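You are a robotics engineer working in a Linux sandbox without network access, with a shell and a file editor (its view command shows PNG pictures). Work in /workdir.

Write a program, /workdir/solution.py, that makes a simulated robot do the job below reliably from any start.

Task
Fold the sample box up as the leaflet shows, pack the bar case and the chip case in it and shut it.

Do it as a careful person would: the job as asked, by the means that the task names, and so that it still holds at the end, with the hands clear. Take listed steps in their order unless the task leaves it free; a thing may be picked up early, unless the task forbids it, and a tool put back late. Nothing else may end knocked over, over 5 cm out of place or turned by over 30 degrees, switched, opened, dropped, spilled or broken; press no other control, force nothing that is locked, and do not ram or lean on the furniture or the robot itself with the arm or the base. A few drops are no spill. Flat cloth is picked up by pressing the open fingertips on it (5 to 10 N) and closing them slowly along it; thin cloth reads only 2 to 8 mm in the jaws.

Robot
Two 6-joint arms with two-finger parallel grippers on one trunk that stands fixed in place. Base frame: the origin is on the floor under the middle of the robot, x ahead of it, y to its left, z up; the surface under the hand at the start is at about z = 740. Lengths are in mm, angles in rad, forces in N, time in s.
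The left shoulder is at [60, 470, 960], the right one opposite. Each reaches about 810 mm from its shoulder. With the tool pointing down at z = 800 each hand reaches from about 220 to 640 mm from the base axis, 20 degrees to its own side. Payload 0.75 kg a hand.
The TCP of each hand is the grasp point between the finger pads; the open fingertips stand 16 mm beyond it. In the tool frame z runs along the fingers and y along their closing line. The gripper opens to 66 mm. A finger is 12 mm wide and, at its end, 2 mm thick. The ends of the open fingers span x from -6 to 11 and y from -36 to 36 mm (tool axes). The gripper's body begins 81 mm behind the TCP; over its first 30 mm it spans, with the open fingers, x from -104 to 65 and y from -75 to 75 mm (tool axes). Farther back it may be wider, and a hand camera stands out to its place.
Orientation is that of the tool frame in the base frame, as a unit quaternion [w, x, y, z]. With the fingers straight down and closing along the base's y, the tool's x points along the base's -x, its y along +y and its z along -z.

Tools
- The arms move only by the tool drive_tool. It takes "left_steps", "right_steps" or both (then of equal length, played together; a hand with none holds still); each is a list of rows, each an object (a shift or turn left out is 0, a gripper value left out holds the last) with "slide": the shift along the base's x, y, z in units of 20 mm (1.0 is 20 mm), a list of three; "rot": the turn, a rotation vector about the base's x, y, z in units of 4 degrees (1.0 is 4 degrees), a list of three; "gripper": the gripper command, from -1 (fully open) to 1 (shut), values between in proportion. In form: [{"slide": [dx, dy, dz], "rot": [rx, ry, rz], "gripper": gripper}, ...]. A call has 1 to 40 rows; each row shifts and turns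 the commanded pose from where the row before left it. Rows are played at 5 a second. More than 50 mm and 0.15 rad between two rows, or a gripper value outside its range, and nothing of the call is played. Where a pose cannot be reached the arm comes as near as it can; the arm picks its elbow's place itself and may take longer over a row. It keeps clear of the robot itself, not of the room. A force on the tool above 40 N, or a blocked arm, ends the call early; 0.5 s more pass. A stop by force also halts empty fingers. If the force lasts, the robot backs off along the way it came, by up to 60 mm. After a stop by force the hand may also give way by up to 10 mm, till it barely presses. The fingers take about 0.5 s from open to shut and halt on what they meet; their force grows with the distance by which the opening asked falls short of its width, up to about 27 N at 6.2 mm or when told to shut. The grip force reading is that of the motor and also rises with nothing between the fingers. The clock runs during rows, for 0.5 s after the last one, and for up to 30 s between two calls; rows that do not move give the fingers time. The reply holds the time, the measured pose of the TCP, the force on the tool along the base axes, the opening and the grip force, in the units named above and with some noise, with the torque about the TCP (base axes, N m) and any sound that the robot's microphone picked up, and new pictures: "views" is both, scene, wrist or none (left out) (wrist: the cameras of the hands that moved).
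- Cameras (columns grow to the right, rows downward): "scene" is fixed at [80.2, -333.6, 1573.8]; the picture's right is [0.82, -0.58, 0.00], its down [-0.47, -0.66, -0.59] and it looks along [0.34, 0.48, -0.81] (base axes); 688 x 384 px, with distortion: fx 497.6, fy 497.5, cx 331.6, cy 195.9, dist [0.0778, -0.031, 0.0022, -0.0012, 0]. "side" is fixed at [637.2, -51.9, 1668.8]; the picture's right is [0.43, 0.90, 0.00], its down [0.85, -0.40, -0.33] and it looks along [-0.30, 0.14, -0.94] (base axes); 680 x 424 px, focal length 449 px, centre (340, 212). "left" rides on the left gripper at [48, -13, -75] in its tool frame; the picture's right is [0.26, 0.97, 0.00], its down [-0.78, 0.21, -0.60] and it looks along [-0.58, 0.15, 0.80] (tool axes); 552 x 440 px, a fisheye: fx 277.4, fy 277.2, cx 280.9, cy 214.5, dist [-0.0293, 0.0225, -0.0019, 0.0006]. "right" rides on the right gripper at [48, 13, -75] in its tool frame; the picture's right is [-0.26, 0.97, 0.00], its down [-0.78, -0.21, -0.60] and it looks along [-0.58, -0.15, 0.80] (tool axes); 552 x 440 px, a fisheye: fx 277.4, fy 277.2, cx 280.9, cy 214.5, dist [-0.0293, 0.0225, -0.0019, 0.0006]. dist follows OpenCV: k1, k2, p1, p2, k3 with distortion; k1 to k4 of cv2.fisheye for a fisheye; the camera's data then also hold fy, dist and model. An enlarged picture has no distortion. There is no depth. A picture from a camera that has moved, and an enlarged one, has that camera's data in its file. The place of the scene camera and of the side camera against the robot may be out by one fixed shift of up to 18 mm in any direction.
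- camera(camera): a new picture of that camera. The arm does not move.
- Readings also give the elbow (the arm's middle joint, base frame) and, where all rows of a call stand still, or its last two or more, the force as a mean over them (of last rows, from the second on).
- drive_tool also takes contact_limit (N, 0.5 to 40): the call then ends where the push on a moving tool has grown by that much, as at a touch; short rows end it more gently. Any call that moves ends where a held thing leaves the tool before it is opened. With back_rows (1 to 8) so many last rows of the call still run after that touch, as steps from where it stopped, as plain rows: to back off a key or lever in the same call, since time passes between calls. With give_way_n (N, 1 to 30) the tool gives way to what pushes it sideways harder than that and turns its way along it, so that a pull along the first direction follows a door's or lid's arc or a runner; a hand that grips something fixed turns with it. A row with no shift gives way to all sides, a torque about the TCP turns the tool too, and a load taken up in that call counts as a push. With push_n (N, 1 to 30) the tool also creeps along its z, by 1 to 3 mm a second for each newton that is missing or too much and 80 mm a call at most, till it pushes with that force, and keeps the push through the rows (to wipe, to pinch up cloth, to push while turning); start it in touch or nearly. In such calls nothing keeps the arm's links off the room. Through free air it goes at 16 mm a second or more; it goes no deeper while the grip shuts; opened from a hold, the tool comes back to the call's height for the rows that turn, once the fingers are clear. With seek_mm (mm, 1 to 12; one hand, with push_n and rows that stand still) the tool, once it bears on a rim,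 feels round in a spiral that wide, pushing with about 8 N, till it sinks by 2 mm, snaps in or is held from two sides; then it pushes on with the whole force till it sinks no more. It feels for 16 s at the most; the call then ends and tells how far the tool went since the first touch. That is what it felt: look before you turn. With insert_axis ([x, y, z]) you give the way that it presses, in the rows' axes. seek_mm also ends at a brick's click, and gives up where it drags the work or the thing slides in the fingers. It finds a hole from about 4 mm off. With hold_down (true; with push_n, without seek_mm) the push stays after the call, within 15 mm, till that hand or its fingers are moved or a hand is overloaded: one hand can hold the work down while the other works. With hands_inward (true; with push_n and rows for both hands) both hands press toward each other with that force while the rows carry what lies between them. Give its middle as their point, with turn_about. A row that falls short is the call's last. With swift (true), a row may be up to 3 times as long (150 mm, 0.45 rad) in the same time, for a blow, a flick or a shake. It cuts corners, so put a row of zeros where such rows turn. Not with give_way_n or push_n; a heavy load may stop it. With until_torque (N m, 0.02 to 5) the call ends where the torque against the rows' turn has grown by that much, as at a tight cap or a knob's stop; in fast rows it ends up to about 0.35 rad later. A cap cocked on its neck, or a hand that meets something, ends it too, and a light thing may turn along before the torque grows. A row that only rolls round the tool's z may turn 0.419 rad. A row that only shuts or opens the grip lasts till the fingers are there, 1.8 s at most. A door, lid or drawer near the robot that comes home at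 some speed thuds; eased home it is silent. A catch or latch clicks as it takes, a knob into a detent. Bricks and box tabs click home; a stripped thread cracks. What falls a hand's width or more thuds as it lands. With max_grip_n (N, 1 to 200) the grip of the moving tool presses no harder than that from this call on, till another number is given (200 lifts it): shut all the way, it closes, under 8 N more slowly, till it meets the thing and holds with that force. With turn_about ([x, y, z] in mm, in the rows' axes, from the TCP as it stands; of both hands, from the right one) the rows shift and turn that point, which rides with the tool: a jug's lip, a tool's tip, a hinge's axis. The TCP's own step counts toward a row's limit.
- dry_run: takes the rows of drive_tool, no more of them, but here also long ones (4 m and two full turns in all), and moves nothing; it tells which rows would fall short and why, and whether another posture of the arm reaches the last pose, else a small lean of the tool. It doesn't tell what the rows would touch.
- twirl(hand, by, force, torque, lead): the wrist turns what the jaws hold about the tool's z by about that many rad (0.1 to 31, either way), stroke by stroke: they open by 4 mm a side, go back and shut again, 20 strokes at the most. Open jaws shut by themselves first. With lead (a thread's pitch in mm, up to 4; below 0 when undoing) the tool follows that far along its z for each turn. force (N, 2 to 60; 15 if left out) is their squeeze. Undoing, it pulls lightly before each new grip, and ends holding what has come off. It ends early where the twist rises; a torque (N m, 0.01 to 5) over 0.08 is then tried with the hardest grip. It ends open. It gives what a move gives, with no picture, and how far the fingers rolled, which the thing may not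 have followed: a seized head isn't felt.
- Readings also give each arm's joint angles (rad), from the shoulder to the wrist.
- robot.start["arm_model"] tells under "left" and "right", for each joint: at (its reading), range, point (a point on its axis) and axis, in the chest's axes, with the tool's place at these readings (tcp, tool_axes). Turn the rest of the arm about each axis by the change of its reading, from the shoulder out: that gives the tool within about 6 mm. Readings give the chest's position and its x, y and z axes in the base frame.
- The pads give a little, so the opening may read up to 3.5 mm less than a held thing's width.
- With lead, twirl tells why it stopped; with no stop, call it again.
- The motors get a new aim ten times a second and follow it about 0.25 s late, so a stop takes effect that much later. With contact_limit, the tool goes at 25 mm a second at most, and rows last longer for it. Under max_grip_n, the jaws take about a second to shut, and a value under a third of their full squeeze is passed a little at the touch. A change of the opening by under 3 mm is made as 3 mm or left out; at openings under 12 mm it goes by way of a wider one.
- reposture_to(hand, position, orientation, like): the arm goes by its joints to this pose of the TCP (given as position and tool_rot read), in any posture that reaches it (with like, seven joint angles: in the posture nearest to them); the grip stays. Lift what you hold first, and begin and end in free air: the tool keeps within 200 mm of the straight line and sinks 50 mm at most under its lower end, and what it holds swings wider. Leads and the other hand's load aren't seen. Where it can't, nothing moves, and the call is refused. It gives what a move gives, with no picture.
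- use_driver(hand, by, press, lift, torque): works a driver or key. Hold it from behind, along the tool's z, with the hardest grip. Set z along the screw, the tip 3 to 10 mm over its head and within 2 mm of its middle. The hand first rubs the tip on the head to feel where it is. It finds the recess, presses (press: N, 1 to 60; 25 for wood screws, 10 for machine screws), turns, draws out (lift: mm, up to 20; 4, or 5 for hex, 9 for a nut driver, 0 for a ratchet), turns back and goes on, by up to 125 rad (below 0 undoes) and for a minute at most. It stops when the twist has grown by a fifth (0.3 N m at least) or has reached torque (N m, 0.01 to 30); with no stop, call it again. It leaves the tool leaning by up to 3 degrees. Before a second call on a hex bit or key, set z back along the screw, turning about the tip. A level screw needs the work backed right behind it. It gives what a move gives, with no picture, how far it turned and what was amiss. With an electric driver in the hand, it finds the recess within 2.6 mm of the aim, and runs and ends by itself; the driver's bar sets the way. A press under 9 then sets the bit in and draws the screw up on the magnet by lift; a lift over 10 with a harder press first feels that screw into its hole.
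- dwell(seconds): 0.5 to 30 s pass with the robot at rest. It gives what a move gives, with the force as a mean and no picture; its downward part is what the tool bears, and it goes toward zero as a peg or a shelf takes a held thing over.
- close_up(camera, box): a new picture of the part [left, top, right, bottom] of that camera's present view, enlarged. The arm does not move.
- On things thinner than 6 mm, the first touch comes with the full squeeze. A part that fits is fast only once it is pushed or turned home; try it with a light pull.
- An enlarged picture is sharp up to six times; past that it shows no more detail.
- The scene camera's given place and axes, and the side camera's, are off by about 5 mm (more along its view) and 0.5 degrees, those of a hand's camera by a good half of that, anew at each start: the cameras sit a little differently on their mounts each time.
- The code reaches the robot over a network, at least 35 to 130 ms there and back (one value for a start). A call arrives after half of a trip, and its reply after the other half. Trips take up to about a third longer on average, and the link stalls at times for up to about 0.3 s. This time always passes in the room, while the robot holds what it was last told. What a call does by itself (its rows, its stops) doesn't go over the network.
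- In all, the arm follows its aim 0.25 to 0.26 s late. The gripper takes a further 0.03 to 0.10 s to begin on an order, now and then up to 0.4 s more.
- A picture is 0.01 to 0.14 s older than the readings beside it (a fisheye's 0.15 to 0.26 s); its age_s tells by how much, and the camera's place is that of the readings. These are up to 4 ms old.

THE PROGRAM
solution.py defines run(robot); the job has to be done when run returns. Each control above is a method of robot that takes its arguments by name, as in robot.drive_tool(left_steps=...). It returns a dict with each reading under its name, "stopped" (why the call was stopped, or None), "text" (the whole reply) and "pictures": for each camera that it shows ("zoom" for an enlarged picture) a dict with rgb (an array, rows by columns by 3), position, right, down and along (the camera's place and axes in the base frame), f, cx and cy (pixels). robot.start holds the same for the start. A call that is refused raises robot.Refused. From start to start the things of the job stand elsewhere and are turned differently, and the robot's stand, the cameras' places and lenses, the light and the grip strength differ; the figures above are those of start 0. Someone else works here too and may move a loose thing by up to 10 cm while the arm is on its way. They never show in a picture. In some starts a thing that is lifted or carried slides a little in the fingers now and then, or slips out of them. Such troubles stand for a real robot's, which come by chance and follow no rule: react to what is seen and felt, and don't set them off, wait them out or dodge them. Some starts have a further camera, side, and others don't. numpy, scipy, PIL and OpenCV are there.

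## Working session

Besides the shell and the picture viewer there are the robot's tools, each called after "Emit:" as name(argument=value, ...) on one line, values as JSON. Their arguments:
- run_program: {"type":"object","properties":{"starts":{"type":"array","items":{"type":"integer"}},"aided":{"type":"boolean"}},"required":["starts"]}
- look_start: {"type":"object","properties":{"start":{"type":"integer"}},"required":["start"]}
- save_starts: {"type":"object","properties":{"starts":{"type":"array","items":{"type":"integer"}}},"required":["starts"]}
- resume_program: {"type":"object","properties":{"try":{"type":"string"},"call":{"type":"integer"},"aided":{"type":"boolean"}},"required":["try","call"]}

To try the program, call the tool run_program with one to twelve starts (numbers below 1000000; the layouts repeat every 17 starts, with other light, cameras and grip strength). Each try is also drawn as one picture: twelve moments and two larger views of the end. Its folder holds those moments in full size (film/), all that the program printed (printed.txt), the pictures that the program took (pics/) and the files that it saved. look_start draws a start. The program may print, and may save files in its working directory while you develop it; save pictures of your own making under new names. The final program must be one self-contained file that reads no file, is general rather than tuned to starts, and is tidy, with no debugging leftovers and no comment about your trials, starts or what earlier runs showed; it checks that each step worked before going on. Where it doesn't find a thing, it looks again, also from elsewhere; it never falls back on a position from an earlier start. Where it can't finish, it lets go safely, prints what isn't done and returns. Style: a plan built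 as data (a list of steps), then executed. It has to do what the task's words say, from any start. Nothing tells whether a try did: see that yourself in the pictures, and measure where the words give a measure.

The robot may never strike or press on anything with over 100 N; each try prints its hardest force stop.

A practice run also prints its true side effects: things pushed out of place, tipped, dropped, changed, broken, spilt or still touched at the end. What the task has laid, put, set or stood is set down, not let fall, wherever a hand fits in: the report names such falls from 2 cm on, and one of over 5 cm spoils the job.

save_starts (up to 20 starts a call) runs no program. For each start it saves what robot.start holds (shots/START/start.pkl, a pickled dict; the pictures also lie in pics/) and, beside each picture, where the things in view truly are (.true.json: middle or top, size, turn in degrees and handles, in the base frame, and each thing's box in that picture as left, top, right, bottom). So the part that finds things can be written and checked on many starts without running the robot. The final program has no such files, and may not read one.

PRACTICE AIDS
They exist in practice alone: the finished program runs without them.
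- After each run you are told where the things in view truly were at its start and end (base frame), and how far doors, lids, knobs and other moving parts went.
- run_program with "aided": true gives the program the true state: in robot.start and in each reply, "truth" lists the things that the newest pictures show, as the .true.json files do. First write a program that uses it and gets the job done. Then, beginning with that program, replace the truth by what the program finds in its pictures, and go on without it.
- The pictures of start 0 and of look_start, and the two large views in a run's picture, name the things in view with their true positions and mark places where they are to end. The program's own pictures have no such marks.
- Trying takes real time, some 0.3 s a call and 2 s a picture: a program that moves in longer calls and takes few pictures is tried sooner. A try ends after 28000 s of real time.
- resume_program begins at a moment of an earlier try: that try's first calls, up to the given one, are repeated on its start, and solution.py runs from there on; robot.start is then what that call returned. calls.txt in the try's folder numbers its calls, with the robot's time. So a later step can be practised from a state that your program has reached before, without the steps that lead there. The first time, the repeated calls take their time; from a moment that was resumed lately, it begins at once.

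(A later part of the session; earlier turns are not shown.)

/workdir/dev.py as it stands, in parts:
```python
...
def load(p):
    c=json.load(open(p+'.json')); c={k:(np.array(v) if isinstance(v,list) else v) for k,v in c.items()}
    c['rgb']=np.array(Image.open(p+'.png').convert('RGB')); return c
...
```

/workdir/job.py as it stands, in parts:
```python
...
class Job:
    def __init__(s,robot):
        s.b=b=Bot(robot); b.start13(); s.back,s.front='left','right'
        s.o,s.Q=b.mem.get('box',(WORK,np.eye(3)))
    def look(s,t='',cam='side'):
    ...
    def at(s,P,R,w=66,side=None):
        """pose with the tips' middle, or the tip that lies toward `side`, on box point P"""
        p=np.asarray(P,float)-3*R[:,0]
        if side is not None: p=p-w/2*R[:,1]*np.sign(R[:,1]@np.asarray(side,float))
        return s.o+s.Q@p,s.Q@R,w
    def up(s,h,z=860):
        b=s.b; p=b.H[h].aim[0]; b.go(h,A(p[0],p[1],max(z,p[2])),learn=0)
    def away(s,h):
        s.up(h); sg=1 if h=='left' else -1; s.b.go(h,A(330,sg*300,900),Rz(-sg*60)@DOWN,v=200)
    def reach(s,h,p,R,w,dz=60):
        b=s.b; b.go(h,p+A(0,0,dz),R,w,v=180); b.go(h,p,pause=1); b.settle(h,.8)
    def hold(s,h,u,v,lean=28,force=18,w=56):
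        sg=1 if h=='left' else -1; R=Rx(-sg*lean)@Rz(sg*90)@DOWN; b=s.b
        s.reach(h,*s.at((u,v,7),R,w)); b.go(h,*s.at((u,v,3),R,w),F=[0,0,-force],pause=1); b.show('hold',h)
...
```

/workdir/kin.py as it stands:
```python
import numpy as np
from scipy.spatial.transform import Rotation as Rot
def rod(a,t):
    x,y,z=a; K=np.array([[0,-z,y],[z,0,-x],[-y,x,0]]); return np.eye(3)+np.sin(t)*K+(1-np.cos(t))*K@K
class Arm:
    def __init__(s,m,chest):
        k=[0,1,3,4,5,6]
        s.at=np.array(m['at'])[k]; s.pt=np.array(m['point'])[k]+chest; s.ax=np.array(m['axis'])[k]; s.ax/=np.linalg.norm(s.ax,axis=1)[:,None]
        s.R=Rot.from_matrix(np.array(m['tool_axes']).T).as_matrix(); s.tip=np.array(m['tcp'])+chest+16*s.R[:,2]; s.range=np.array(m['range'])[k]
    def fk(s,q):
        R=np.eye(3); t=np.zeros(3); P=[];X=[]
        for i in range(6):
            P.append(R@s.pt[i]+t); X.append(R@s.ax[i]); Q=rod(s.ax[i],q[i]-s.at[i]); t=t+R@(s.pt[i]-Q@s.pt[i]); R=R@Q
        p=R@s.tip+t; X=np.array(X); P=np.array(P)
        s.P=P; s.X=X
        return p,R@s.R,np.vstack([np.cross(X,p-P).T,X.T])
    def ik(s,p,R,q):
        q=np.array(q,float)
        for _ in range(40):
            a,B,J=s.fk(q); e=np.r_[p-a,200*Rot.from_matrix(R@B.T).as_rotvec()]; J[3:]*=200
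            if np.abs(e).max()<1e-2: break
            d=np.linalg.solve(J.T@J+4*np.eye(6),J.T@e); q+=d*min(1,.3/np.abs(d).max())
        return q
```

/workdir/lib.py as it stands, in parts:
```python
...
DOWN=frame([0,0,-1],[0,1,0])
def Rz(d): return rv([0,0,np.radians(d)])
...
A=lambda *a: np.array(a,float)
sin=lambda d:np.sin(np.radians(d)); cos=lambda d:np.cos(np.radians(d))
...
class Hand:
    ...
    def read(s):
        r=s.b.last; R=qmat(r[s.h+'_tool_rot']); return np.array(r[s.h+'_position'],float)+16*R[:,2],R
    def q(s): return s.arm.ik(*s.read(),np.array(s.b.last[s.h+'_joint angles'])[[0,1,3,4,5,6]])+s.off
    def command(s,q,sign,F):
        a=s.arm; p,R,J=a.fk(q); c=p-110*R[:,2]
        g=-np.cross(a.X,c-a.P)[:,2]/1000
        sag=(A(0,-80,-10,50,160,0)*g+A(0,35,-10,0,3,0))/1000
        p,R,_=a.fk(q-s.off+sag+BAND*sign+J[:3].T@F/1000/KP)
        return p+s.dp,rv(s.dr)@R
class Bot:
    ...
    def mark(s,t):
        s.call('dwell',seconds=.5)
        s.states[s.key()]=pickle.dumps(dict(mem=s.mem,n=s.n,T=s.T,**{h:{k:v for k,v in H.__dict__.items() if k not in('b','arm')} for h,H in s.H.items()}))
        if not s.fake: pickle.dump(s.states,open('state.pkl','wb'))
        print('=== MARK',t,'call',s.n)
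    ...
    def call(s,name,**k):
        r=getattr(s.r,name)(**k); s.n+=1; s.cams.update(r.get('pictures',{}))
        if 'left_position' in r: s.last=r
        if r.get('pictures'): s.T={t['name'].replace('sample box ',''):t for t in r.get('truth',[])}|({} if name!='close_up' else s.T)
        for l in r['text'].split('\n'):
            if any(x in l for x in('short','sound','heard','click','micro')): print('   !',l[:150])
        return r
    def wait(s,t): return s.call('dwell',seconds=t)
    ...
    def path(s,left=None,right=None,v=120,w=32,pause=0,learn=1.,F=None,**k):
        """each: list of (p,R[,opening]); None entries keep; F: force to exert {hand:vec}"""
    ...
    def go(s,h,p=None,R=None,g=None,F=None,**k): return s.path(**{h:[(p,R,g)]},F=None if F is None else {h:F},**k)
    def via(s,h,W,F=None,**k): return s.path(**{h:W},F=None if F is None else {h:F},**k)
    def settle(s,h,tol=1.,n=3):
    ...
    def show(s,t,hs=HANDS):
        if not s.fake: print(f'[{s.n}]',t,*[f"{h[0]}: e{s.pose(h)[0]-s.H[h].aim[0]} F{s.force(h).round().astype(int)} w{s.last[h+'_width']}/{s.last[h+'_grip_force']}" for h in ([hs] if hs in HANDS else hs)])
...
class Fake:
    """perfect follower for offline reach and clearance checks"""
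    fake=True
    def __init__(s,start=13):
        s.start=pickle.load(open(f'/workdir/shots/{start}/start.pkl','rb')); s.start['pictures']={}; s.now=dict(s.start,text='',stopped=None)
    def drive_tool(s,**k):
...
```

```bash
cd /workdir; cat vis.py; cat dev.py; cat cal2.py
```

```text
import numpy as np, cv2
from kin import rod
from dev import project
from scipy.spatial.transform import Rotation as Rot
def mirror(P): return [(-u,v) for u,v in P[::-1]]
def flip(P): return [(u,-v) for u,v in P[::-1]]
def sym(P): return P+mirror(P)
EAR=[(74.5,53.3),(128,53.3),(128,93),(118,113),(74.5,113)]
SIDE=[(71.5,-53.3),(129.5,-53.3),(129.5,53.3),(71.5,53.3)]
WING=[(66.7,121),(76,123),(87,130),(98,144),(108,160),(117,176),(117,191),(66.7,211)]
PANELS={ # parent, hinge point, outward direction, outline
 'base':(None,(0,0),(0,1),sym([(71.5,-56.5),(71.5,56.5)])),
 'rs':('base',(71.5,0),(1,0),SIDE),'ls':('base',(-71.5,0),(-1,0),mirror(SIDE)),
 'rbe':('rs',(0,53.3),(0,1),EAR),'rfe':('rs',(0,-53.3),(0,-1),flip(EAR)),
 'lbe':('ls',(0,53.3),(0,1),mirror(EAR)),'lfe':('ls',(0,-53.3),(0,-1),flip(mirror(EAR))),
 'fw':('base',(0,-56.5),(0,-1),sym([(72,-114.3),(72,-56.5)])),
 'wt':('fw',(0,-114.3),(0,-1),sym([(68.5,-121.2),(68.5,-114.3)])),
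 'iw':('wt',(0,-121.2),(0,-1),sym([(21,-177.5),(23,-180.3),(55,-180.3),(57,-177.5),(66,-177.5),(68.5,-121.2)])),
 'bw':('base',(0,56.5),(0,1),sym([(71.5,56.5),(71.5,114.6)])),
 'lid':('bw',(0,114.6),(0,1),sym([(67.5,114.6),(67.5,217.4)])),
 'rlw':('lid',(66.7,0),(1,0),WING),'llw':('lid',(-66.7,0),(-1,0),mirror(WING)),
 'lf':('lid',(0,217.4),(0,1),sym([(62,217.4),(50.5,267.5)]))}
HALF=1.5
def fold(ang):
    """panel -> (R,t): flat coordinates (u,v,w about mid plane) to box frame (z=0 table)"""
    T={}
    for n,(par,h,d,_) in PANELS.items():
        if par is None: T[n]=(np.eye(3),np.array([0,0,HALF])); continue
        Q=rod((d[1],-d[0],0),np.radians(ang.get(n,0))); h=np.array([*h,0.]); R,t=T[par]
        T[n]=(R@Q,t+R@(h-Q@h))
    return T
def inside(poly,q):
    poly=np.asarray(poly,float); a=poly; b=np.roll(poly,-1,0); x,y=q[...,0,None],q[...,1,None]
    with np.errstate(divide='ignore',invalid='ignore'):
        c=((a[:,1]>y)!=(b[:,1]>y))&(x<(b[:,0]-a[:,0])*(y-a[:,1])/(b[:,1]-a[:,1])+a[:,0])
    return c.sum(-1)%2==1
def rim(step=5):
    """sample points of the flat blank's outline: panel, point, tangent, outward normal"""
    out=[]
    for n,(_,_,_,P) in PANELS.items():
        P=np.array(P,float)
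        for a,b in zip(P,np.roll(P,-1,0)):
            L=np.linalg.norm(b-a)
            if L<8: continue
            t=(b-a)/L; nn=np.array([t[1],-t[0]]); m=max(1,int((L-4)/step))
            for s in 2+(np.arange(m)+.5)*(L-4)/m:
                p=a+s*t
                free=not any(inside(Q,p+nn*k) for _,_,_,Q in PANELS.values() for k in(1.5,5))
                out.append((n,np.r_[p,0],np.r_[t,0],np.r_[nn,0],free))
    return out
RIM=rim()
def cardness(rgb):
    f=rgb.astype(np.float32); L=f.sum(-1); r=np.log((f[...,0]+2)/(f[...,2]+2))
    m=L>np.percentile(L,60); k=np.exp(np.percentile(r[m],15))
    return f[...,0]-k*f[...,2]
def camR(c): return np.column_stack([c['right'],c['down'],c['along']])
def with_pose(c,p,R): return dict(c,position=p,right=R[:,0],down=R[:,1],along=R[:,2])
def fit_flat(c,p,R,sig=(10,.07),ranges=(40,30,20,12,8,5,4,3,3),dbg=None):
    """camera pose (p,R) in the box frame refined on the outline"""
    C=cv2.GaussianBlur(cardness(c['rgb']),(0,0),.7); H,W=C.shape
    Lum=cv2.GaussianBlur(c['rgb'].astype(np.float32).sum(-1),(0,0),.7)
    E=[e for e in RIM if e[4]]; P0=np.array([e[1] for e in E]); T=np.array([e[2] for e in E]); N=np.array([e[3] for e in E])
    x=np.zeros(6); pr=np.r_[[1/sig[0]]*3,[1/sig[1]]*3]
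    cam=lambda x: with_pose(c,p+x[:3],Rot.from_rotvec(x[3:]).as_matrix()@R)
    for rg in ranges:
        k=cam(x); facing=((k['position']-P0)*N).sum(1)>0
        P=P0+np.array([0,0,1.])*np.where(facing,2.2,3)[:,None]
        q=project(k,P); t=project(k,P+T)-q; t/=np.linalg.norm(t,axis=1)[:,None]; n=np.c_[t[:,1],-t[:,0]]
        n*=np.sign(((project(k,P+N)-q)*n).sum(1))[:,None]
        ok=(q>3).all(1)&(q[:,0]<W-4)&(q[:,1]<H-4)&((P-k['position'])@k['along']>10)
        s=np.arange(-rg-3,rg+3.01,.5); G=(q[:,None]+n[:,None]*s[None,:,None]).astype(np.float32)
        S=cv2.remap(C,G[...,0],G[...,1],cv2.INTER_LINEAR,borderMode=cv2.BORDER_REPLICATE); B=cv2.remap(Lum,G[...,0],G[...,1],cv2.INTER_LINEAR,borderMode=cv2.BORDER_REPLICATE)
        g=S[:,4:-8]-S[:,8:-4]; ins=S[:,:-12]; out=S[:,12:]
        good=(ins>.05*B[:,:-12]+3)&(out<.5*ins)&(B[:,12:]>.6*B[:,:-12])
        sc=np.where(good,g,0)*(1-.5*(s[6:-6]/rg)**2); i=sc.argmax(1); ar=np.arange(len(i)); ok&=sc[ar,i]>3
        i=np.clip(i,1,g.shape[1]-2); a,b,d=g[ar,i-1],g[ar,i],g[ar,i+1]; off=s[6:-6][i]+.5*np.clip(.5*(a-d)/np.minimum(a-2*b+d,-1e-6),-1,1)
        J=np.stack([((project(cam(x+e*h),P)-q)*n).sum(1)/h for e,h in zip(np.eye(6),[.1]*3+[1e-3]*3)],1)
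        dx=np.zeros(6)
        for it in range(6):
            r=off-J@dx; w=ok*np.where(facing,.5,1)/(1+(r/max(.6,rg/(3+it)))**2)**2/max(1,rg/4)**2
            Hs=J.T@(J*w[:,None])+np.diag(pr**2); dx=np.linalg.solve(Hs,J.T@(w*off)-pr**2*x)
        x+=dx
    r=off-J@dx; inl=ok&(abs(r)<1.5); k=cam(x)
    if dbg is not None:
        im=cv2.resize(c['rgb'],None,fx=2,fy=2,interpolation=cv2.INTER_CUBIC)
        for qq,o in zip(project(k,P),inl):
            if np.abs(qq).max()<2000: cv2.circle(im,(int(qq[0]*2+1),int(qq[1]*2+1)),2,(0,255,0) if o else (255,0,0),-1)
        dbg.append(im)
    return k['position'],camR(k),inl.sum(),np.sqrt(np.mean(r[inl]**2)) if inl.any() else 9,np.linalg.inv(Hs)
FINGER=np.array([-1.825,8.015,0.345,0.208,0.045,0.092,1.857,0.407,16.])  # x0,x1,slopes, inner offset, inner slope, thickness, outer slope, end
def finger(width,sg,f=FINGER,L=45):
    """eight corners in the tool frame: 4 at the tip then 4 higher"""
    return np.array([(x,sg*(width/2+y),f[8]-l) for l in(0,L) for x,y in((f[0]-f[2]*l,f[4]+f[5]*l),(f[1]+f[3]*l,f[4]+f[5]*l),(f[1]+f[3]*l,f[4]+f[6]+f[7]*l),(f[0]-f[2]*l,f[4]+f[6]+f[7]*l))])
def finger_rim(width,eye,f=FINGER):
    P=[];T=[];N=[];Wt=[]
    for sg in(1,-1):
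        V=finger(width,sg,f); mid=V.mean(0)
        def nrm(i):
            n=np.cross(V[i[1]]-V[i[0]],V[i[2]]-V[i[0]]); n/=np.linalg.norm(n); return n*np.sign(n@(V[i[0]]-mid))
        side=[nrm((i,(i+1)%4,i+4)) for i in range(4)]; end=nrm((0,1,2))
        for a,b,n1,n2,m in [(i,i+4,side[i-1],side[i],20) for i in range(4)]+[(i,(i+1)%4,side[i],end,8) for i in(0,2)]:
            if (n1@(eye-V[a]))*(n2@(eye-V[a]))<0:
                for s in np.linspace(.15,.85,m) if m==8 else np.linspace(.05,1,m):
                    P.append(V[a]+s*(V[b]-V[a])); T.append((V[b]-V[a])/np.linalg.norm(V[b]-V[a])); N.append(n1+n2)
    return np.array(P),np.array(T),np.array(N)
def fit_fingers(c,p,R,width,f=FINGER,dbg=None):
    """camera pose (p,R) in the tool frame refined on the fingers' outline"""
    Lum=cv2.GaussianBlur(c['rgb'].astype(np.float32).max(-1),(0,0),.6); x=np.zeros(6); pr=np.r_[[1/3]*3,[1/.005]*3]
    cam=lambda x: with_pose(c,p+x[:3],Rot.from_rotvec(x[3:]).as_matrix()@R)
    P,T,N=finger_rim(width,p,f)
    for rg in(18,12,6,3,2):
        k=cam(x); q=project(k,P); t=project(k,P+T*.1)-q; t/=np.linalg.norm(t,axis=1)[:,None]; n=np.c_[t[:,1],-t[:,0]]
        n*=np.sign(((project(k,P+N*.1)-q)*n).sum(1))[:,None]
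        s=np.arange(-rg-3,rg+3.01,.5); G=(q[:,None]+n[:,None]*s[None,:,None]).astype(np.float32)
        S=cv2.remap(Lum,G[...,0],G[...,1],cv2.INTER_LINEAR,borderMode=cv2.BORDER_REPLICATE)
        g=S[:,8:-4]-S[:,4:-8]; sc=np.where(S[:,12:]>1.7*S[:,:-12],g,0)*(1-.5*(s[6:-6]/rg)**2); i=sc.argmax(1); ar=np.arange(len(i)); ok=sc[ar,i]>10
        i=np.clip(i,1,g.shape[1]-2); a,b,d=g[ar,i-1],g[ar,i],g[ar,i+1]; off=s[6:-6][i]+.5*np.clip(.5*(a-d)/np.minimum(a-2*b+d,-1e-6),-1,1)
        J=np.stack([((project(cam(x+e*h),P)-q)*n).sum(1)/h for e,h in zip(np.eye(6),[.1]*3+[1e-3]*3)],1); dx=np.zeros(6)
        for it in range(6):
            r=off-J@dx; w=ok/(1+(r/max(.7,rg/(2+it)))**2)**2/max(1,rg/3)**2
            dx=np.linalg.solve(J.T@(J*w[:,None])+np.diag(pr**2),J.T@(w*off)-pr**2*x)
        x+=dx
    r=off-J@dx; inl=ok&(abs(r)<1.5); k=cam(x)
    if dbg is not None: dbg.append((c,p,R,q+n*off[:,None],n,ok,x,r))
    return k['position'],camR(k),inl.sum(),np.sqrt(np.mean(r[inl]**2))
import json,numpy as np,cv2
from PIL import Image
def load(p):
    c=json.load(open(p+'.json')); c={k:(np.array(v) if isinstance(v,list) else v) for k,v in c.items()}
    c['rgb']=np.array(Image.open(p+'.png').convert('RGB')); return c
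def project(c,P):
    P=np.asarray(P,float); d=P-c['position']
    x=d@c['right'];y=d@c['down'];z=d@c['along']
    m=c.get('model')
    if m=='fisheye':
        r=np.hypot(x,y);th=np.arctan2(r,z);k=c['dist']
        td=th*(1+k[0]*th**2+k[1]*th**4+k[2]*th**6+k[3]*th**8);s=td/np.maximum(r,1e-9);a,b=x*s,y*s
    else:
        a,b=x/z,y/z
        if m=='radial':
            k1,k2,p1,p2,k3=c['dist'];r2=a*a+b*b;s=1+k1*r2+k2*r2**2+k3*r2**3
            a,b=a*s+2*p1*a*b+p2*(r2+2*a*a),b*s+p1*(r2+2*b*b)+2*p2*a*b
    return np.stack([c['cx']+c['f']*a,c['cy']+c.get('fy',c['f'])*b],-1)
def rect(c,o,yaw,u0,u1,v0,v1,res,z):
    u=np.arange(u0,u1,res);v=np.arange(v1,v0,-res);U,V=np.meshgrid(u,v)
    a=np.radians(yaw);P=np.stack([o[0]+U*np.cos(a)-V*np.sin(a),o[1]+U*np.sin(a)+V*np.cos(a),U*0+z],-1)
    q=project(c,P).astype(np.float32)
    return cv2.remap(c['rgb'],q[...,0],q[...,1],cv2.INTER_CUBIC)
def truth(s):
    import glob
    T={}
    for f in glob.glob(f'/workdir/shots/{s}/pics/*.true.json'):
        d=json.load(open(f))
        for t in d['things']: T[t['name']]=t
    return T
import sys,pickle
from lib import *
from scipy.optimize import least_squares
res,model=pickle.load(open(sys.argv[1]+'/res.pkl','rb'))
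res=[d for d in res if d['n']>50]
arms={h:Arm(model[h],A(0,0,960)) for h in HANDS}
for d in res:
    a=arms[d['h']]; d['q6']=a.ik(*d['pose'],np.array(d['q'])[[0,1,3,4,5,6]]); p,R,J=a.fk(d['q6']); d['J']=J
    c=p-110*R[:,2]; d['g']=-np.cross(a.X,c-a.P)[:,2]/1000
    d['e']=np.r_[d['true'][0]-p,vec(d['true'][1]@R.T)]
    d['dq']=np.linalg.solve(J,d['e'])
def fit(feat,nf,name):
    def f(x):
        r=[]
        for d in res:
            i=HANDS.index(d['h']); dq=x[3+6*i:9+6*i]+feat(d,x[21:].reshape(2,-1)[i])
            e=d['J']@dq/1000; p=d['pose'][0]-A(324,120,740); w=A(0,0,x[2]/1000)
            e=e+np.r_[A(x[0],x[1],0)+np.cross(w,p),w]; e[3:]+=d['pose'][1]@x[15+3*i:18+3*i]/1000
            r.append((d['e']-e)*A(1,1,1,200,200,200))
        return np.r_[np.ravel(r),x[:3]*A(1,1,.1),x[3:15]*.01,x[15:21]*.3,x[21:]*.002]
    s=least_squares(f,np.zeros(21+2*nf),loss='soft_l1',f_scale=.5); r=f(s.x)[:6*len(res)].reshape(-1,6)
    print(name,'rms',np.sqrt((r**2).mean(0)).round(2).tolist(),'\n box',s.x[:3],'off',s.x[3:9],s.x[9:15],'cam',s.x[15:21],'\n',s.x[21:].reshape(2,-1)); return r
fit(lambda d,k:0,0,'offsets')
fit(lambda d,k:k*d['g'],6,'flex')
fit(lambda d,k:k[:6]*d['g']+k[6:]*np.tanh(d['g']/.005),12,'flex+play')
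fit(lambda d,k:k[:6]*d['g']+k[6:]*d['sign'],12,'flex+dir')
for d in res: print(d['h'],d['dq']*1000,d['g']*1000,d['sign'].astype(int))
```

```bash
cd /workdir; ls runs; ls runs/024_start13 runs/024_start13/pics | head -80; cat runs/024_start13/printed.txt | tail -40; cat mont.py
```

```text
002_start0
003_start9
004_start9
005_start13
006_start13
007_start12
007_start13
008_start0
008_start13
009_start13
010_start13
011_start13
012_start13
013_start13
014_start13
015_start13
016_start13
017_start13
018_start13
019_start13
020_start13
021_start13
022_start13
023_start13
024_start13
runs/024_start13:
calls.txt
film
film.png
pics
printed.txt
solution.py
state.pkl

runs/024_start13/pics:
000_left.json
000_left.png
000_right.json
000_right.png
000_scene.json
000_scene.png
000_side.json
000_side.png
006_side.json
006_side.png
012_right.json
012_right.png
013_right.json
013_right.png
036_side.json
036_side.png
042_side.json
042_side.png
054_left.json
054_left.png
057_left.json
057_left.png
061_left.json
061_left.png
066_left.json
066_left.png
079_left.json
079_left.png
082_left.json
082_left.png
086_left.json
086_left.png
091_left.json
091_left.png
      [324.0, 120.0, 741.0] -2.0 0 
[10] grip r: e[ 0.3  0.2 -0.5] F[-3 -4  2] w48.8/33.1
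[11] lift r: e[ 1.8  0.9 -0.3] F[-1 -1 -5] w48.8/33.4
[12] carried r: e[-0.6  2.4  3.2] F[ 5  4 -4] w48.8/32.9
time_s: 36.0
left_position: [377.7, 69.6, 762.1]
left_tool_rot: [0.034, 0.678, 0.731, -0.072]
left_wrist_force: [-9.1, 12.9, 12.4]
left_moment: [0.01, -0.42, 0.19]
left_width: 65.6
left_grip_force: 0.1
left_joint angles: [0.846, 0.766, 0.0, 1.431, 0.18, 0.871, -0.761]
left_elbow: [225.9, 282.1, 1135
[24] drag l: e[-2.1 12.4  1.3] F[-9 13 12] w65.6/0.1
[26] up l: e[0.8 0.4 7.2] F[ 3 -3  2] w66.0/0.0
     dragged [370.0, 29.0, 741.0] -5.0 0 
=== MARK placed call 30
[33] hold r: e[0.8 0.2 2.3] F[ 5  4 18] w55.9/0.0
      [370.0, 29.0, 742.0] -5.0 0 
[40] press l: e[-1.4  2.5  1.6] F[-8  8 18] w65.8/0.1
[41] pinch l: e[0.8 2.4 1.7] F[11 -6 22] w62.0/4.9
REACH [42] left 555 q5 0.31 lim 0.24 [ 0.9  0.8  1.6 -0.6  0.3 -0.3]
[42] rolled l: e[-2.8  3.3  1. ] F[  7 -10  10] w59.4/0.1
      [368.0, 30.0, 741.0] -4.0 0 rs=9
REACH [44] left 470 q5 0.32 lim 0.48 [ 0.9  0.7  1.6 -0.7  0.3 -0.3]
     released [368.0, 30.0, 742.0] -4.0 0 rs=9
[48] over l: e[ 5.4 -0.2  4.6] F[ 9 -7 -1] w66.0/0.1
      [367.0, 30.0, 741.0] -4.0 0 rs=130
     side done [367.0, 30.0, 742.0] -4.0 0 rs=76
=== MARK side1 call 54
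[60] press l: e[-0.6  4.3  1.8] F[ 6 -5 25] w66.0/0.0
[61] pinch l: e[-1.7  4.3  1.8] F[-3  9 21] w62.0/3.2
[62] rolled l: e[-0.1  3.9  0.6] F[-14  16  27] w60.3/0.1
      [367.0, 29.0, 741.0] -4.0 0 ls=36 rs=76
     released [367.0, 29.0, 742.0] -4.0 0 ls=14 rs=76
[68] over l: e[-3.6 -0.6  0.7] F[-11  10   5] w66.0/0.1
      [368.0, 29.0, 741.0] -4.0 0 ls=137 rs=76
     side done [368.0, 29.0, 742.0] -4.0 0 ls=81 rs=76
=== MARK side2 call 74
import sys
from PIL import Image
def mont(files,out,cols=2,rot=0,scale=1.0):
    ims=[Image.open(f).convert('RGB').rotate(rot,expand=True) for f in files]
    ims=[i.resize((int(i.width*scale),int(i.height*scale)),Image.LANCZOS) for i in ims]
    w=max(i.width for i in ims);h=max(i.height for i in ims)
    rows=(len(ims)+cols-1)//cols
    M=Image.new('RGB',(w*cols,h*rows))
    for k,i in enumerate(ims): M.paste(i,((k%cols)*w,(k//cols)*h))
    M.save(out)
if __name__=='__main__':
    mont(sys.argv[5:],sys.argv[1],int(sys.argv[2]),int(sys.argv[3]),float(sys.argv[4]))
```

View /workdir/start0/pics/000_scene.png

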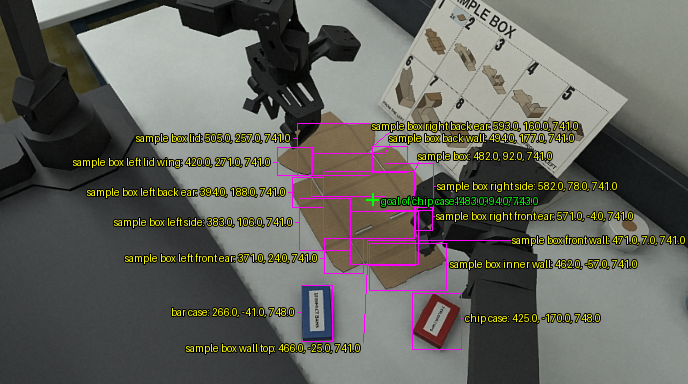

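```bash
cd /workdir; ls runs/024_start13/film; tail -30 runs/024_start13/calls.txt | cut -c1-150; ls pics; cat shots/13/pics/000_side.true.json | head -c 3000
```

```text
00_0s.png
01_12s.png
02_19s.png
03_30s.png
04_42s.png
05_54s.png
06_59s.png
07_73s.png
08_86s.png
09_97s.png
10_105s.png
11_117s.png
45 68.1 s drive_tool
46 68.3 s camera
47 69.6 s drive_tool
48 73.2 s drive_tool
49 73.4 s camera
50 80.0 s dwell
51 81.7 s drive_tool
52 83.2 s drive_tool
53 83.3 s camera
54 84.5 s dwell
55 86.3 s drive_tool
56 87.7 s drive_tool
57 88.6 s drive_tool
58 89.5 s drive_tool
59 90.3 s drive_tool
60 91.4 s drive_tool
61 92.9 s drive_tool
62 97.2 s drive_tool
63 97.3 s camera
64 98.6 s drive_tool
65 100.1 s drive_tool
66 100.2 s camera
67 101.5 s drive_tool
68 105.2 s drive_tool
69 105.3 s camera
70 112.0 s dwell
71 113.7 s drive_tool
72 115.2 s drive_tool
73 115.3 s camera
74 116.5 s dwell
{"time_s": 0.0, "things": [{"name": "sample box", "centre": [324.0, 120.0, 741.0], "size": [143.0, 113.0, 3.0], "yaw": -2.0, "tilt": 0, "foot_top_z": [740.0, 743.0], "box": [333, 192, 387, 259]}, {"name": "bar case", "centre": [367.0, -175.0, 748.0], "size": [95.0, 50.0, 16.0], "yaw": -153.0, "tilt": 0, "foot_top_z": [740.0, 756.0], "box": [215, 214, 247, 262]}, {"name": "sample box inside", "top": [324.0, 122.0, 743.0], "size": [116.0, 76.0], "yaw": -2.0}, {"name": "chip case", "centre": [540.0, -120.0, 748.0], "size": [80.0, 52.0, 16.0], "yaw": -175.0, "tilt": 0, "foot_top_z": [740.0, 756.0], "box": [234, 299, 260, 337]}, {"name": "sample box inner wall", "centre": [320.0, -30.0, 741.0], "handles": [[319.0, -50.0, 741.0]], "moves": "turns", "axis": [-1.0, 0.03, 0.0], "pivot": [321.0, -1.0, 741.0], "now": -0.0, "shut_open": [90.0, 0.0], "box": [279, 191, 309, 251]}, {"name": "sample box wall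 top", "centre": [321.0, 2.0, 741.0], "moves": "turns", "axis": [-1.0, 0.03, 0.0], "pivot": [321.0, 6.0, 741.0], "now": -0.0, "shut_open": [90.0, 0.0], "box": [304, 192, 312, 252]}, {"name": "sample box front wall", "centre": [322.0, 35.0, 741.0], "moves": "turns", "axis": [-1.0, 0.03, 0.0], "pivot": [323.0, 64.0, 741.0], "now": -0.0, "shut_open": [90.0, 0.0], "box": [307, 190, 337, 255]}, {"name": "sample box left side", "centre": [224.0, 123.0, 741.0], "moves": "turns", "axis": [0.03, 1.0, 0.0], "pivot": [253.0, 123.0, 741.0], "now": -0.0, "shut_open": [90.0, 0.0], "box": [339, 168, 387, 196]}, {"name": "sample box left front ear", "centre": [221.0, 41.0, 741.0], "handles": [[232.0, 18.0, 741.0]], "moves": "turns", "axis": [-1.0, 0.03, 0.0], "pivot": [221.0, 70.0, 741.0], "now": -0.0, "shut_open": [90.0, 0.0], "box": [313, 168, 340, 191]}, {"name": "sample box right front ear", "centre": [422.0, 35.0, 741.0], "handles": [[417.0, 12.0, 741.0]], "moves": "turns", "axis": [-1.0, 0.03, 0.0], "pivot": [424.0, 64.0, 741.0], "now": -0.0, "shut_open": [90.0, 0.0], "box": [306, 254, 334, 280]}, {"name": "sample box left back ear", "centre": [226.0, 206.0, 741.0], "handles": [[239.0, 228.0, 741.0]], "moves": "turns", "axis": [1.0, -0.03, 0.0], "pivot": [225.0, 177.0, 741.0], "now": 0.0, "shut_open": [90.0, 0.0], "box": [386, 172, 413, 196]}, {"name": "sample box back wall", "centre": [327.0, 206.0, 741.0], "moves": "turns", "axis": [1.0, -0.03, 0.0], "pivot": [326.0, 177.0, 741.0], "now": -0.0, "shut_open": [90.0, 0.0], "box": [384, 196, 413, 260]}, {"name": "sample box right side", "centre": [425.0, 117.0, 741.0], "moves": "turns", "axis": [-0.03, -1.0, 0.0], "pivot": [396.0, 118.0, 741.0], "now": -0.0, "shut_open": [90.0, 0.0], "box": [332, 255, 383, 284]}, {"name": "sample box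 right back ear", "centre": [427.0, 200.0, 741.0], "handles": [[424.0, 222.0, 741.0]], "moves": "turns", "axis": [1.0, -0.03, 0.0], "pivot": [427.0, 170.0, 741.0], "now": 0.0, "shut_open": [90.0, 0.0], "box": [381, 259, 409, 284]}, {"name": "sample box left lid wing", "centre": [243.0, 292.0,
```

View /workdir/runs/024_start13/film.png

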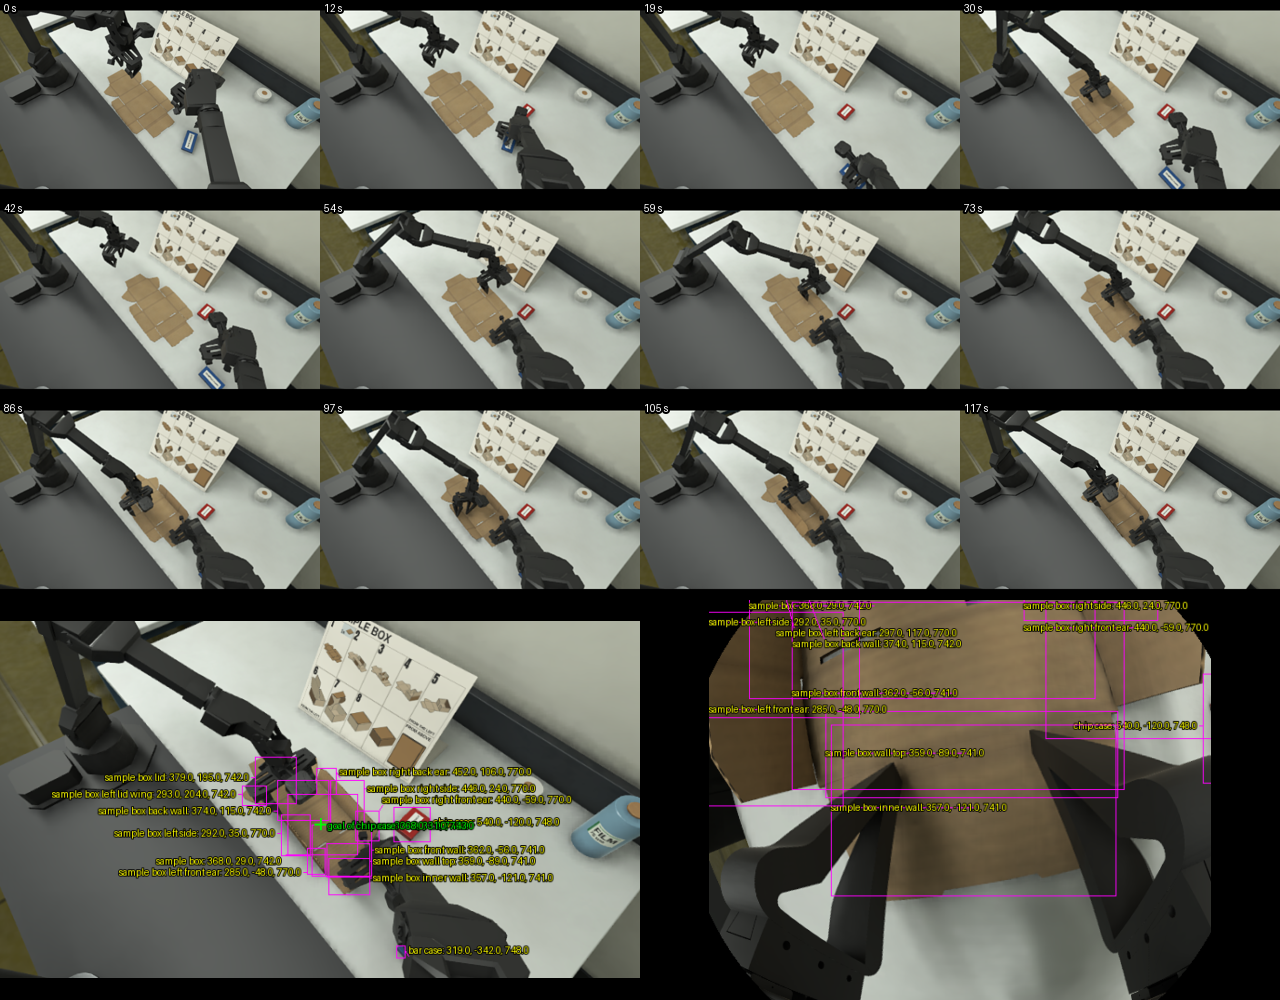

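```bash
cd /workdir; cat >> job.py <<'EOF'
    def ear(s,sg,sv):
        b=s.b; h=s.back if sv>0 else s.front; k=sg*sv
        def f(a,w,side=88,r=42,l=31,dz=0):
            e=A(sg*cos(side),0,sin(side)); n=A(-sg*sin(side),0,cos(side))
            return s.at(A(sg*71.5,sv*53.3,1.5+dz)+l*e+r*(A(0,sv*cos(a),0)+n*sin(a)),Rz(k*(a-90))@DOWN,w)
        b.go(h,*f(0,44,80,dz=55),v=180,pause=1); b.go(h,*f(0,44,80),pause=1); b.go(h,*f(0,44,86)[:2],0,pause=3,learn=0); b.show('grip',h)
        b.via(h,[f(a,0)[:2] for a in np.linspace(7,140,20)],w=40,learn=0); b.show('twist',h); s.look(cam=h); b.wait(6)
        b.via(h,[f(a,0)[:2] for a in np.linspace(133,84,8)],learn=0); b.go(h,g=20,pause=1,learn=0); s.up(h,850); s.look('ear done',h)
EOF
cat > solution.py <<'EOF'
import sys; sys.path.insert(0,'/workdir')
from job import *
def run(robot):
    j=Job(robot); b=j.b
    if b.fake: j.away('left'); j.hold('right',0,-120)
    j.ear(-1,1); j.ear(1,1); b.mark('backears')
    j.away('left'); j.away('right'); j.hold('left',0,100); j.look()
    j.ear(1,-1); j.ear(-1,-1); b.mark('ears')
if __name__=='__main__': run(Fake())
EOF
python3 solution.py
```

```text
=== MARK backears call 22
=== MARK ears call 46
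```

Emit:
resume_program(try="runs/024_start13", call=74, aided=true)

```text
start 13: the program ran to its end; ended at 241 s after 53 calls; force stops 0; side effects: none; picture: runs/025_start13/film.png
truly, at the start (base frame, mm): sample box middle [324.0, 120.0, 741.0], turned -2.0 degrees; bar case middle [367.0, -175.0, 748.0], turned -153.0 degrees; sample box inside top [324.0, 122.0, 743.0], turned -2.0 degrees; chip case middle [540.0, -120.0, 748.0], turned -175.0 degrees; sample box inner wall middle [320.0, -30.0, 741.0], turned to -0.0 degrees (shut 90.0, open 0.0); sample box wall top middle [321.0, 2.0, 741.0], turned to -0.0 degrees (shut 90.0, open 0.0); sample box front wall middle [322.0, 35.0, 741.0], turned to -0.0 degrees (shut 90.0, open 0.0); sample box left side middle [224.0, 123.0, 741.0], turned to -0.0 degrees (shut 90.0, open 0.0); sample box left front ear middle [221.0, 41.0, 741.0], turned to -0.0 degrees (shut 90.0, open 0.0); sample box right front ear middle [422.0, 35.0, 741.0], turned to -0.0 degrees (shut 90.0, open 0.0); sample box left back ear middle [226.0, 206.0, 741.0], turned to 0.0 degrees (shut 90.0, open 0.0); sample box back wall middle [327.0, 206.0, 741.0], turned to -0.0 degrees (shut 90.0, open 0.0); sample box right side middle [425.0, 117.0, 741.0], turned to -0.0 degrees (shut 90.0, open 0.0); sample box right back ear middle [427.0, 200.0, 741.0], turned to 0.0 degrees (shut 90.0, open 0.0); sample box left lid wing middle [243.0, 292.0, 741.0], turned to 0.0 degrees (shut 90.0, open 0.0); sample box lid middle [330.0, 286.0, 741.0], turned to -0.0 degrees (shut 90.0, open 0.0)
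truly, at the end (base frame, mm): sample box middle [398.0, 45.0, 742.0], turned -14.0 degrees; bar case middle [319.0, -342.0, 748.0], turned -90.0 degrees; sample box inside top [398.0, 47.0, 743.0], turned -14.0 degrees; chip case middle [540.0, -120.0, 748.0], turned -175.0 degrees; sample box left back ear middle [339.0, 146.0, 769.0], turned to -0.7 degrees (shut 90.0, open 0.0); sample box left side middle [319.0, 66.0, 769.0], turned to 70.6 degrees (shut 90.0, open 0.0); sample box right front ear middle [434.0, -28.0, 778.0], turned to 73.8 degrees (shut 90.0, open 0.0); sample box left lid wing middle [356.0, 231.0, 742.0], turned to 1.4 degrees (shut 90.0, open 0.0); sample box back wall middle [419.0, 128.0, 742.0], turned to -0.3 degrees (shut 90.0, open 0.0); sample box right side middle [476.0, 25.0, 769.0], turned to 71.8 degrees (shut 90.0, open 0.0); sample box front wall middle [376.0, -38.0, 741.0], turned to 0.1 degrees (shut 90.0, open 0.0); sample box left front ear middle [298.0, -14.0, 769.0], turned to -0.8 degrees (shut 90.0, open 0.0); sample box lid middle [439.0, 206.0, 741.0], turned to 0.2 degrees (shut 90.0, open 0.0); sample box wall top middle [368.0, -69.0, 741.0], turned to -0.0 degrees (shut 90.0, open 0.0); sample box inner wall middle [360.0, -100.0, 742.0], turned to 0.3 degrees (shut 90.0, open 0.0); sample box right back ear middle [496.0, 105.0, 769.0], turned to 0.9 degrees (shut 90.0, open 0.0)
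truly, parts that move: sample box inner wall turns from 90 (shut) to 0 (open) degrees: -0 at the start, -0 to 1 on the way, 0.3 at the end; sample box wall top turns from 90 (shut) to 0 (open) degrees: -0 at the start, -0.9 to -0 on the way, -0 at the end; sample box front wall turns from 90 (shut) to 0 (open) degrees: -0 at the start, -0.1 to 0.3 on the way, 0.1 at the end; sample box left side turns from 90 (shut) to 0 (open) degrees: -0 at the start, -0 to 138 on the way, 70.6 at the end; sample box left front ear turns from 90 (shut) to 0 (open) degrees: -0 at the start, -4.4 to -0 on the way, -0.8 at the end; sample box right front ear turns from 90 (shut) to 0 (open) degrees: -0 at the start, -0 to 130.8 on the way, 73.8 at the end; sample box left back ear turns from 90 (shut) to 0 (open) degrees: 0 at the start, -8.1 to 2.3 on the way, -0.7 at the end; sample box back wall turns from 90 (shut) to 0 (open) degrees: -0 at the start, -0.3 to 2.3 on the way, -0.3 at the end
the shoulder); short by 3.0 mm and 0.122 rad)
REACH [2] left 439 q5 0.86 lim -0.68 [ 1.   0.6  1.7  0.   0.9 -3.7]
   ! left hand out of reach, approached as far as the arm can: row 1 (row 1: joint 6 at its end (1 is at the shoulder); short by 10.0 mm and 0.14 rad)
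REACH [3] left 437 q5 0.86 lim -0.68 [ 1.   0.6  1.7  0.   0.9 -3.7]
   ! left hand out of reach, approached as far as the arm can: row 1 (row 1: joint 6 at its end (1 is at the shoulder); short by 5.0 mm and 0.14 rad)
[3] grip l: e[ -3.4 -18.4  75.3] F[-2  3  1] w0.0/24.3
REACH [4] left 520 q5 0.87 lim -3.09 [ 1.   0.8  1.3  0.   1.1 -6.1]
   ! left hand out of reach, approached as far as the arm can: row 1 (row 1: joint 6 at its end (1 is at the shoulder); short by 5.0 mm and 0.14 rad)
[4] twist l: e[-34.1  61.   73.7] F[-1  2  1] w0.0/24.2
      [368.0, 29.0, 742.0] -4.0 0 ls=81 rs=76
REACH [7] left 499 q5 0.97 lim -3.06 [ 0.9  0.7  1.5  0.   1.  -5.3]
     ear done [368.0, 29.0, 742.0] -4.0 0 ls=81 rs=76
   ! left hand out of reach, approached as far as the arm can: row 7 (row 7: joint 6 at its end (1 is at the shoulder); short by 6.0 mm and 0.07 rad)
[13] grip l: e[-86.2  38.8 112.3] F[ 5 -4  2] w0.0/24.6
[14] twist l: e[-79.2  28.8  73.2] F[-7 12  0] w0.0/23.9
      [367.0, 29.0, 742.0] -4.0 0 ls=81 rs=76
     ear done [367.0, 29.0, 742.0] -4.0 0 ls=81 rs=76
=== MARK backears call 21
[31] hold l: e[-55.9  13.4  10.8] F[-5  4  4] w56.1/0.0
      [368.0, 23.0, 742.0] -5.0 0 ls=80 rs=75
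[35] grip r: e[ 0.9 -0.4 -6.5] F[ 1  1 -5] w1.8/32.6
[36] twist r: e[ 0.1 -0.1 -0.4] F[-11 -13   0] w1.8/32.8
      [389.0, 37.0, 751.0] -21.0 5 bw=2 lbe=-3 ls=75 lid=3 rfe=124 rs=89
   ! right hand out of reach, approached as far as the arm can: row 2 (row 2: joint 2 at its end (1 is at the shoulder); short by 18.0 mm and 0.087 rad)
   ! right hand out of reach, approached as far as the arm can: row 3 (row 3: joint 2 at its end (1 is at the shoulder); short by 20.0 mm and 0.0 rad)
     ear done [398.0, 46.0, 742.0] -15.0 0 ls=71 rfe=74 rs=72
   ! right hand out of reach, approached as far as the arm can: row 10 (row 10: joint 6 at its end (1 is at the shoulder); short by 5.0 mm and 0.07 rad)
[45] grip r: e[ 39.5   4.8 -15.5] F[ 7 10 -3] w0.0/25.6
CLEAR [46] hands 6 slab 56 table 117
[46] twist r: e[ 42.4   7.5 -10. ] F[3 4 3] w0.0/25.2
      [398.0, 45.0, 742.0] -14.0 0 ls=71 rfe=74 rs=72
CLEAR [49] hands 7 slab 109 table 117
     ear done [398.0, 45.0, 742.0] -14.0 0 ls=71 rfe=74 rs=72
=== MARK ears call 53
```

```bash
cd /workdir; python3 - <<'EOF'
import re
s=open('lib.py').read()
s=s.replace("""    def via(s,h,W""","""    def travel(s,h,p,R,g=None,v=200,**k):
        H=s.H[h]; p0,R0=H.aim; q0=H.arm.ik(p0,R0,H.q()); q1=H.solve(p,R); n=int(np.abs(q1-q0).max()/.4)+1
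        return s.via(h,[(p0+(p-p0)*t,H.arm.fk(q0+(q1-q0)*t)[1],g) for t in np.arange(1,n+1)/n],v=v,**k)
    def via(s,h,W""")
s=s.replace("""    def command(s,q,sign,F):""","""    def solve(s,p,R):
        q=A(.8,.6,1.5,0,1,0); B=s.arm.fk(q)[1]
        q[5]=np.arctan2(R[:,0]@B[:,1],R[:,0]@B[:,0])*np.sign(s.arm.X[5]@B[:,2]); q=s.arm.ik(p,R,q); q[5]=(q[5]+np.pi)%(2*np.pi)-np.pi
        return q
    def command(s,q,sign,F):""")
s=s.replace("""print('   !',l[:150])""","""print('   !',l[:150])
            if 'out of reach' in l: raise SystemExit""")
s=s.replace("dict(mem=s.mem,n=s.n,T=s.T,","dict(mem=s.mem,n=s.n,T=s.T,mark=t,last={k:v for k,v in s.last.items() if k not in('pictures','truth')},")
s=s.replace("""    def __init__(s,start=13):
        s.start=pickle.load(open(f'/workdir/shots/{start}/start.pkl','rb')); s.start['pictures']={}; s.now=dict(s.start,text='',stopped=None)""","""    def __init__(s,mark=None,start=13):
        s.start=pickle.load(open(f'/workdir/shots/{start}/start.pkl','rb')); s.start['pictures']={}
        if mark: s.start=next(S['last'] for f in sorted(glob.glob('/workdir/runs/*/state.pkl'))[::-1] for S in map(pickle.loads,pickle.load(open(f,'rb')).values()) if S.get('mark')==mark)
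        s.now=dict(s.start,text='',stopped=None)""")
open('lib.py','w').write(s)
s=open('job.py').read()
s=s.replace("s.b.go(h,A(330,sg*300,900),Rz(-sg*60)@DOWN,v=200)","s.b.travel(h,A(330,sg*300,900),Rz(-sg*60)@DOWN)")
s=s.replace("b.go(h,p+A(0,0,dz),R,w,v=180); b.go(h,p,pause=1)","b.travel(h,p+A(0,0,dz),R,w); b.go(h,p,pause=1)")
s=s.replace("b.go(h,*f(0,44,80,dz=55),v=180,pause=1)","b.travel(h,*f(0,44,80,dz=65),pause=1)")
open('job.py','w').write(s)
EOF
python3 solution.py
```

```text
=== MARK backears call 22
=== MARK ears call 46
```

Emit:
resume_program(try="runs/024_start13", call=74, aided=true)

```text
start 13: the program ran to its end; ended at 154 s after 12 calls; force stops 1, the hardest at 40 N; side effects: sample box right front ear is still touched; picture: runs/026_start13/film.png
truly, at the start (base frame, mm): sample box middle [324.0, 120.0, 741.0], turned -2.0 degrees; bar case middle [367.0, -175.0, 748.0], turned -153.0 degrees; sample box inside top [324.0, 122.0, 743.0], turned -2.0 degrees; chip case middle [540.0, -120.0, 748.0], turned -175.0 degrees; sample box inner wall middle [320.0, -30.0, 741.0], turned to -0.0 degrees (shut 90.0, open 0.0); sample box wall top middle [321.0, 2.0, 741.0], turned to -0.0 degrees (shut 90.0, open 0.0); sample box front wall middle [322.0, 35.0, 741.0], turned to -0.0 degrees (shut 90.0, open 0.0); sample box left side middle [224.0, 123.0, 741.0], turned to -0.0 degrees (shut 90.0, open 0.0); sample box left front ear middle [221.0, 41.0, 741.0], turned to -0.0 degrees (shut 90.0, open 0.0); sample box right front ear middle [422.0, 35.0, 741.0], turned to -0.0 degrees (shut 90.0, open 0.0); sample box left back ear middle [226.0, 206.0, 741.0], turned to 0.0 degrees (shut 90.0, open 0.0);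 sample box back wall middle [327.0, 206.0, 741.0], turned to -0.0 degrees (shut 90.0, open 0.0); sample box right side middle [425.0, 117.0, 741.0], turned to -0.0 degrees (shut 90.0, open 0.0); sample box right back ear middle [427.0, 200.0, 741.0], turned to 0.0 degrees (shut 90.0, open 0.0); sample box left lid wing middle [243.0, 292.0, 741.0], turned to 0.0 degrees (shut 90.0, open 0.0); sample box lid middle [330.0, 286.0, 741.0], turned to -0.0 degrees (shut 90.0, open 0.0)
truly, at the end (base frame, mm): sample box middle [364.0, -9.0, 742.0], turned -27.0 degrees; bar case middle [319.0, -342.0, 748.0], turned -90.0 degrees; sample box inside top [365.0, -7.0, 743.0], turned -27.0 degrees; chip case middle [540.0, -120.0, 748.0], turned -175.0 degrees; sample box front wall middle [326.0, -86.0, 741.0], turned to 0.0 degrees (shut 90.0, open 0.0); sample box right front ear middle [408.0, -123.0, 764.0], turned to -4.1 degrees (shut 90.0, open 0.0); sample box wall top middle [311.0, -115.0, 742.0], turned to 0.3 degrees (shut 90.0, open 0.0); sample box right back ear middle [480.0, 26.0, 765.0], turned to 0.2 degrees (shut 90.0, open 0.0); sample box inner wall middle [297.0, -143.0, 742.0], turned to 0.8 degrees (shut 90.0, open 0.0); sample box right side middle [443.0, -48.0, 765.0], turned to 55.0 degrees (shut 90.0, open 0.0); sample box left front ear middle [258.0, -48.0, 770.0], turned to -0.9 degrees (shut 90.0, open 0.0); sample box right lid wing middle [518.0, 103.0, 742.0], turned to 0.1 degrees (shut 90.0, open 0.0); sample box back wall middle [403.0, 68.0, 742.0], turned to -0.0 degrees (shut 90.0, open 0.0); sample box left side middle [296.0, 26.0, 770.0], turned to 79.6 degrees (shut 90.0, open 0.0); sample box lid middle [439.0, 140.0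, 742.0], turned to -0.0 degrees (shut 90.0, open 0.0); sample box left back ear middle [348.0, 80.0, 774.0], turned to 50.1 degrees (shut 90.0, open 0.0)
truly, parts that move: sample box inner wall turns from 90 (shut) to 0 (open) degrees: -0 at the start, -0 to 1.2 on the way, 0.8 at the end; sample box wall top turns from 90 (shut) to 0 (open) degrees: -0 at the start, -0.9 to 0.3 on the way, 0.3 at the end; sample box front wall turns from 90 (shut) to 0 (open) degrees: -0 at the start, -1.6 to 0.5 on the way, 0 at the end; sample box left side turns from 90 (shut) to 0 (open) degrees: -0 at the start, -0 to 93.9 on the way, 79.6 at the end; sample box left front ear turns from 90 (shut) to 0 (open) degrees: -0 at the start, -0.9 to -0 on the way, -0.9 at the end; sample box right front ear turns from 90 (shut) to 0 (open) degrees: -0 at the start, -6.4 to -0 on the way, -4.1 at the end; sample box left back ear turns from 90 (shut) to 0 (open) degrees: 0 at the start, -3.7 to 62 on the way, 50.1 at the end; sample box back wall turns from 90 (shut) to 0 (open) degrees: -0 at the start, -1.4 to 0.7 on the way, -0 at the end
NO STATE
[3] grip l: e[-0.8  2.8  5.5] F[-4  7 18] w2.0/32.7
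STOP stopped in row 17 (left hand): the force on the tool passed its limit at 40 N (the readings are from after the
[4] twist l: e[0. 0. 0.] F[ 2 -4  4] w2.0/33.2
      [374.0, 25.0, 742.0] -6.0 0 lbe=46 ls=94 rs=76
     ear done [364.0, -9.0, 742.0] -27.0 0 lbe=50 ls=80 rfe=-4 rs=55
REACH [11] left 608 q5 1.18 lim -0.14 [ 0.8  1.4 -0.1 -0.   1.9 -1.2]
REACH [12] left 605 q5 1.5 lim -0.0 [ 0.8  1.2  0.4 -0.   1.5 -1.2]
   ! left hand out of reach, approached as far as the arm can: row 1 (row 1: joint 2 at its end (1 is at the shoulder); short by 5.0 mm and 0.0 rad)
```

```bash
cd /workdir; python3 - <<'EOF'
import pickle,json
for k in pickle.load(open('runs/024_start13/state.pkl','rb')): print(k)
EOF
head -3 runs/025_start13/printed.txt; ls runs/026_start13 runs/026_start13/pics; head -3 runs/026_start13/calls.txt; tail -3 runs/026_start13/calls.txt
```

```text
(326.4, 302.1, 919.6, 334.9, -295.0, 915.0, 0.536, -0.024, 0.0, 2.089, 0.049, 1.084, -0.468)
(441.1, 55.7, 876.4, 361.3, -101.0, 758.2, 0.719, 0.787, 0.0, 0.995, 0.318, 1.311, -0.934)
(309.5, 64.9, 875.8, 361.1, -101.5, 758.4, 0.976, 0.379, 0.0, 1.71, 0.143, 0.812, -0.702)
NO STATE
REACH [1] left 454 q5 0.8 lim -0.68 [ 1.   0.4  1.7  0.   1.  -3.7]
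   ! left hand out of reach, approached as far as the arm can: row 22 (row 22: joint 6 at its end (1 is at the shoulder); short by 3.0 mm and 0.122 rad)
runs/026_start13:
calls.txt
film
film.png
pics
printed.txt
solution.py

runs/026_start13/pics:
101_left.json
101_left.png
107_left.json
107_left.png
1 0.8 s drive_tool
2 3.5 s drive_tool
3 4.4 s drive_tool
84 147.6 s camera
85 153.3 s drive_tool
86 154.2 s drive_tool
```

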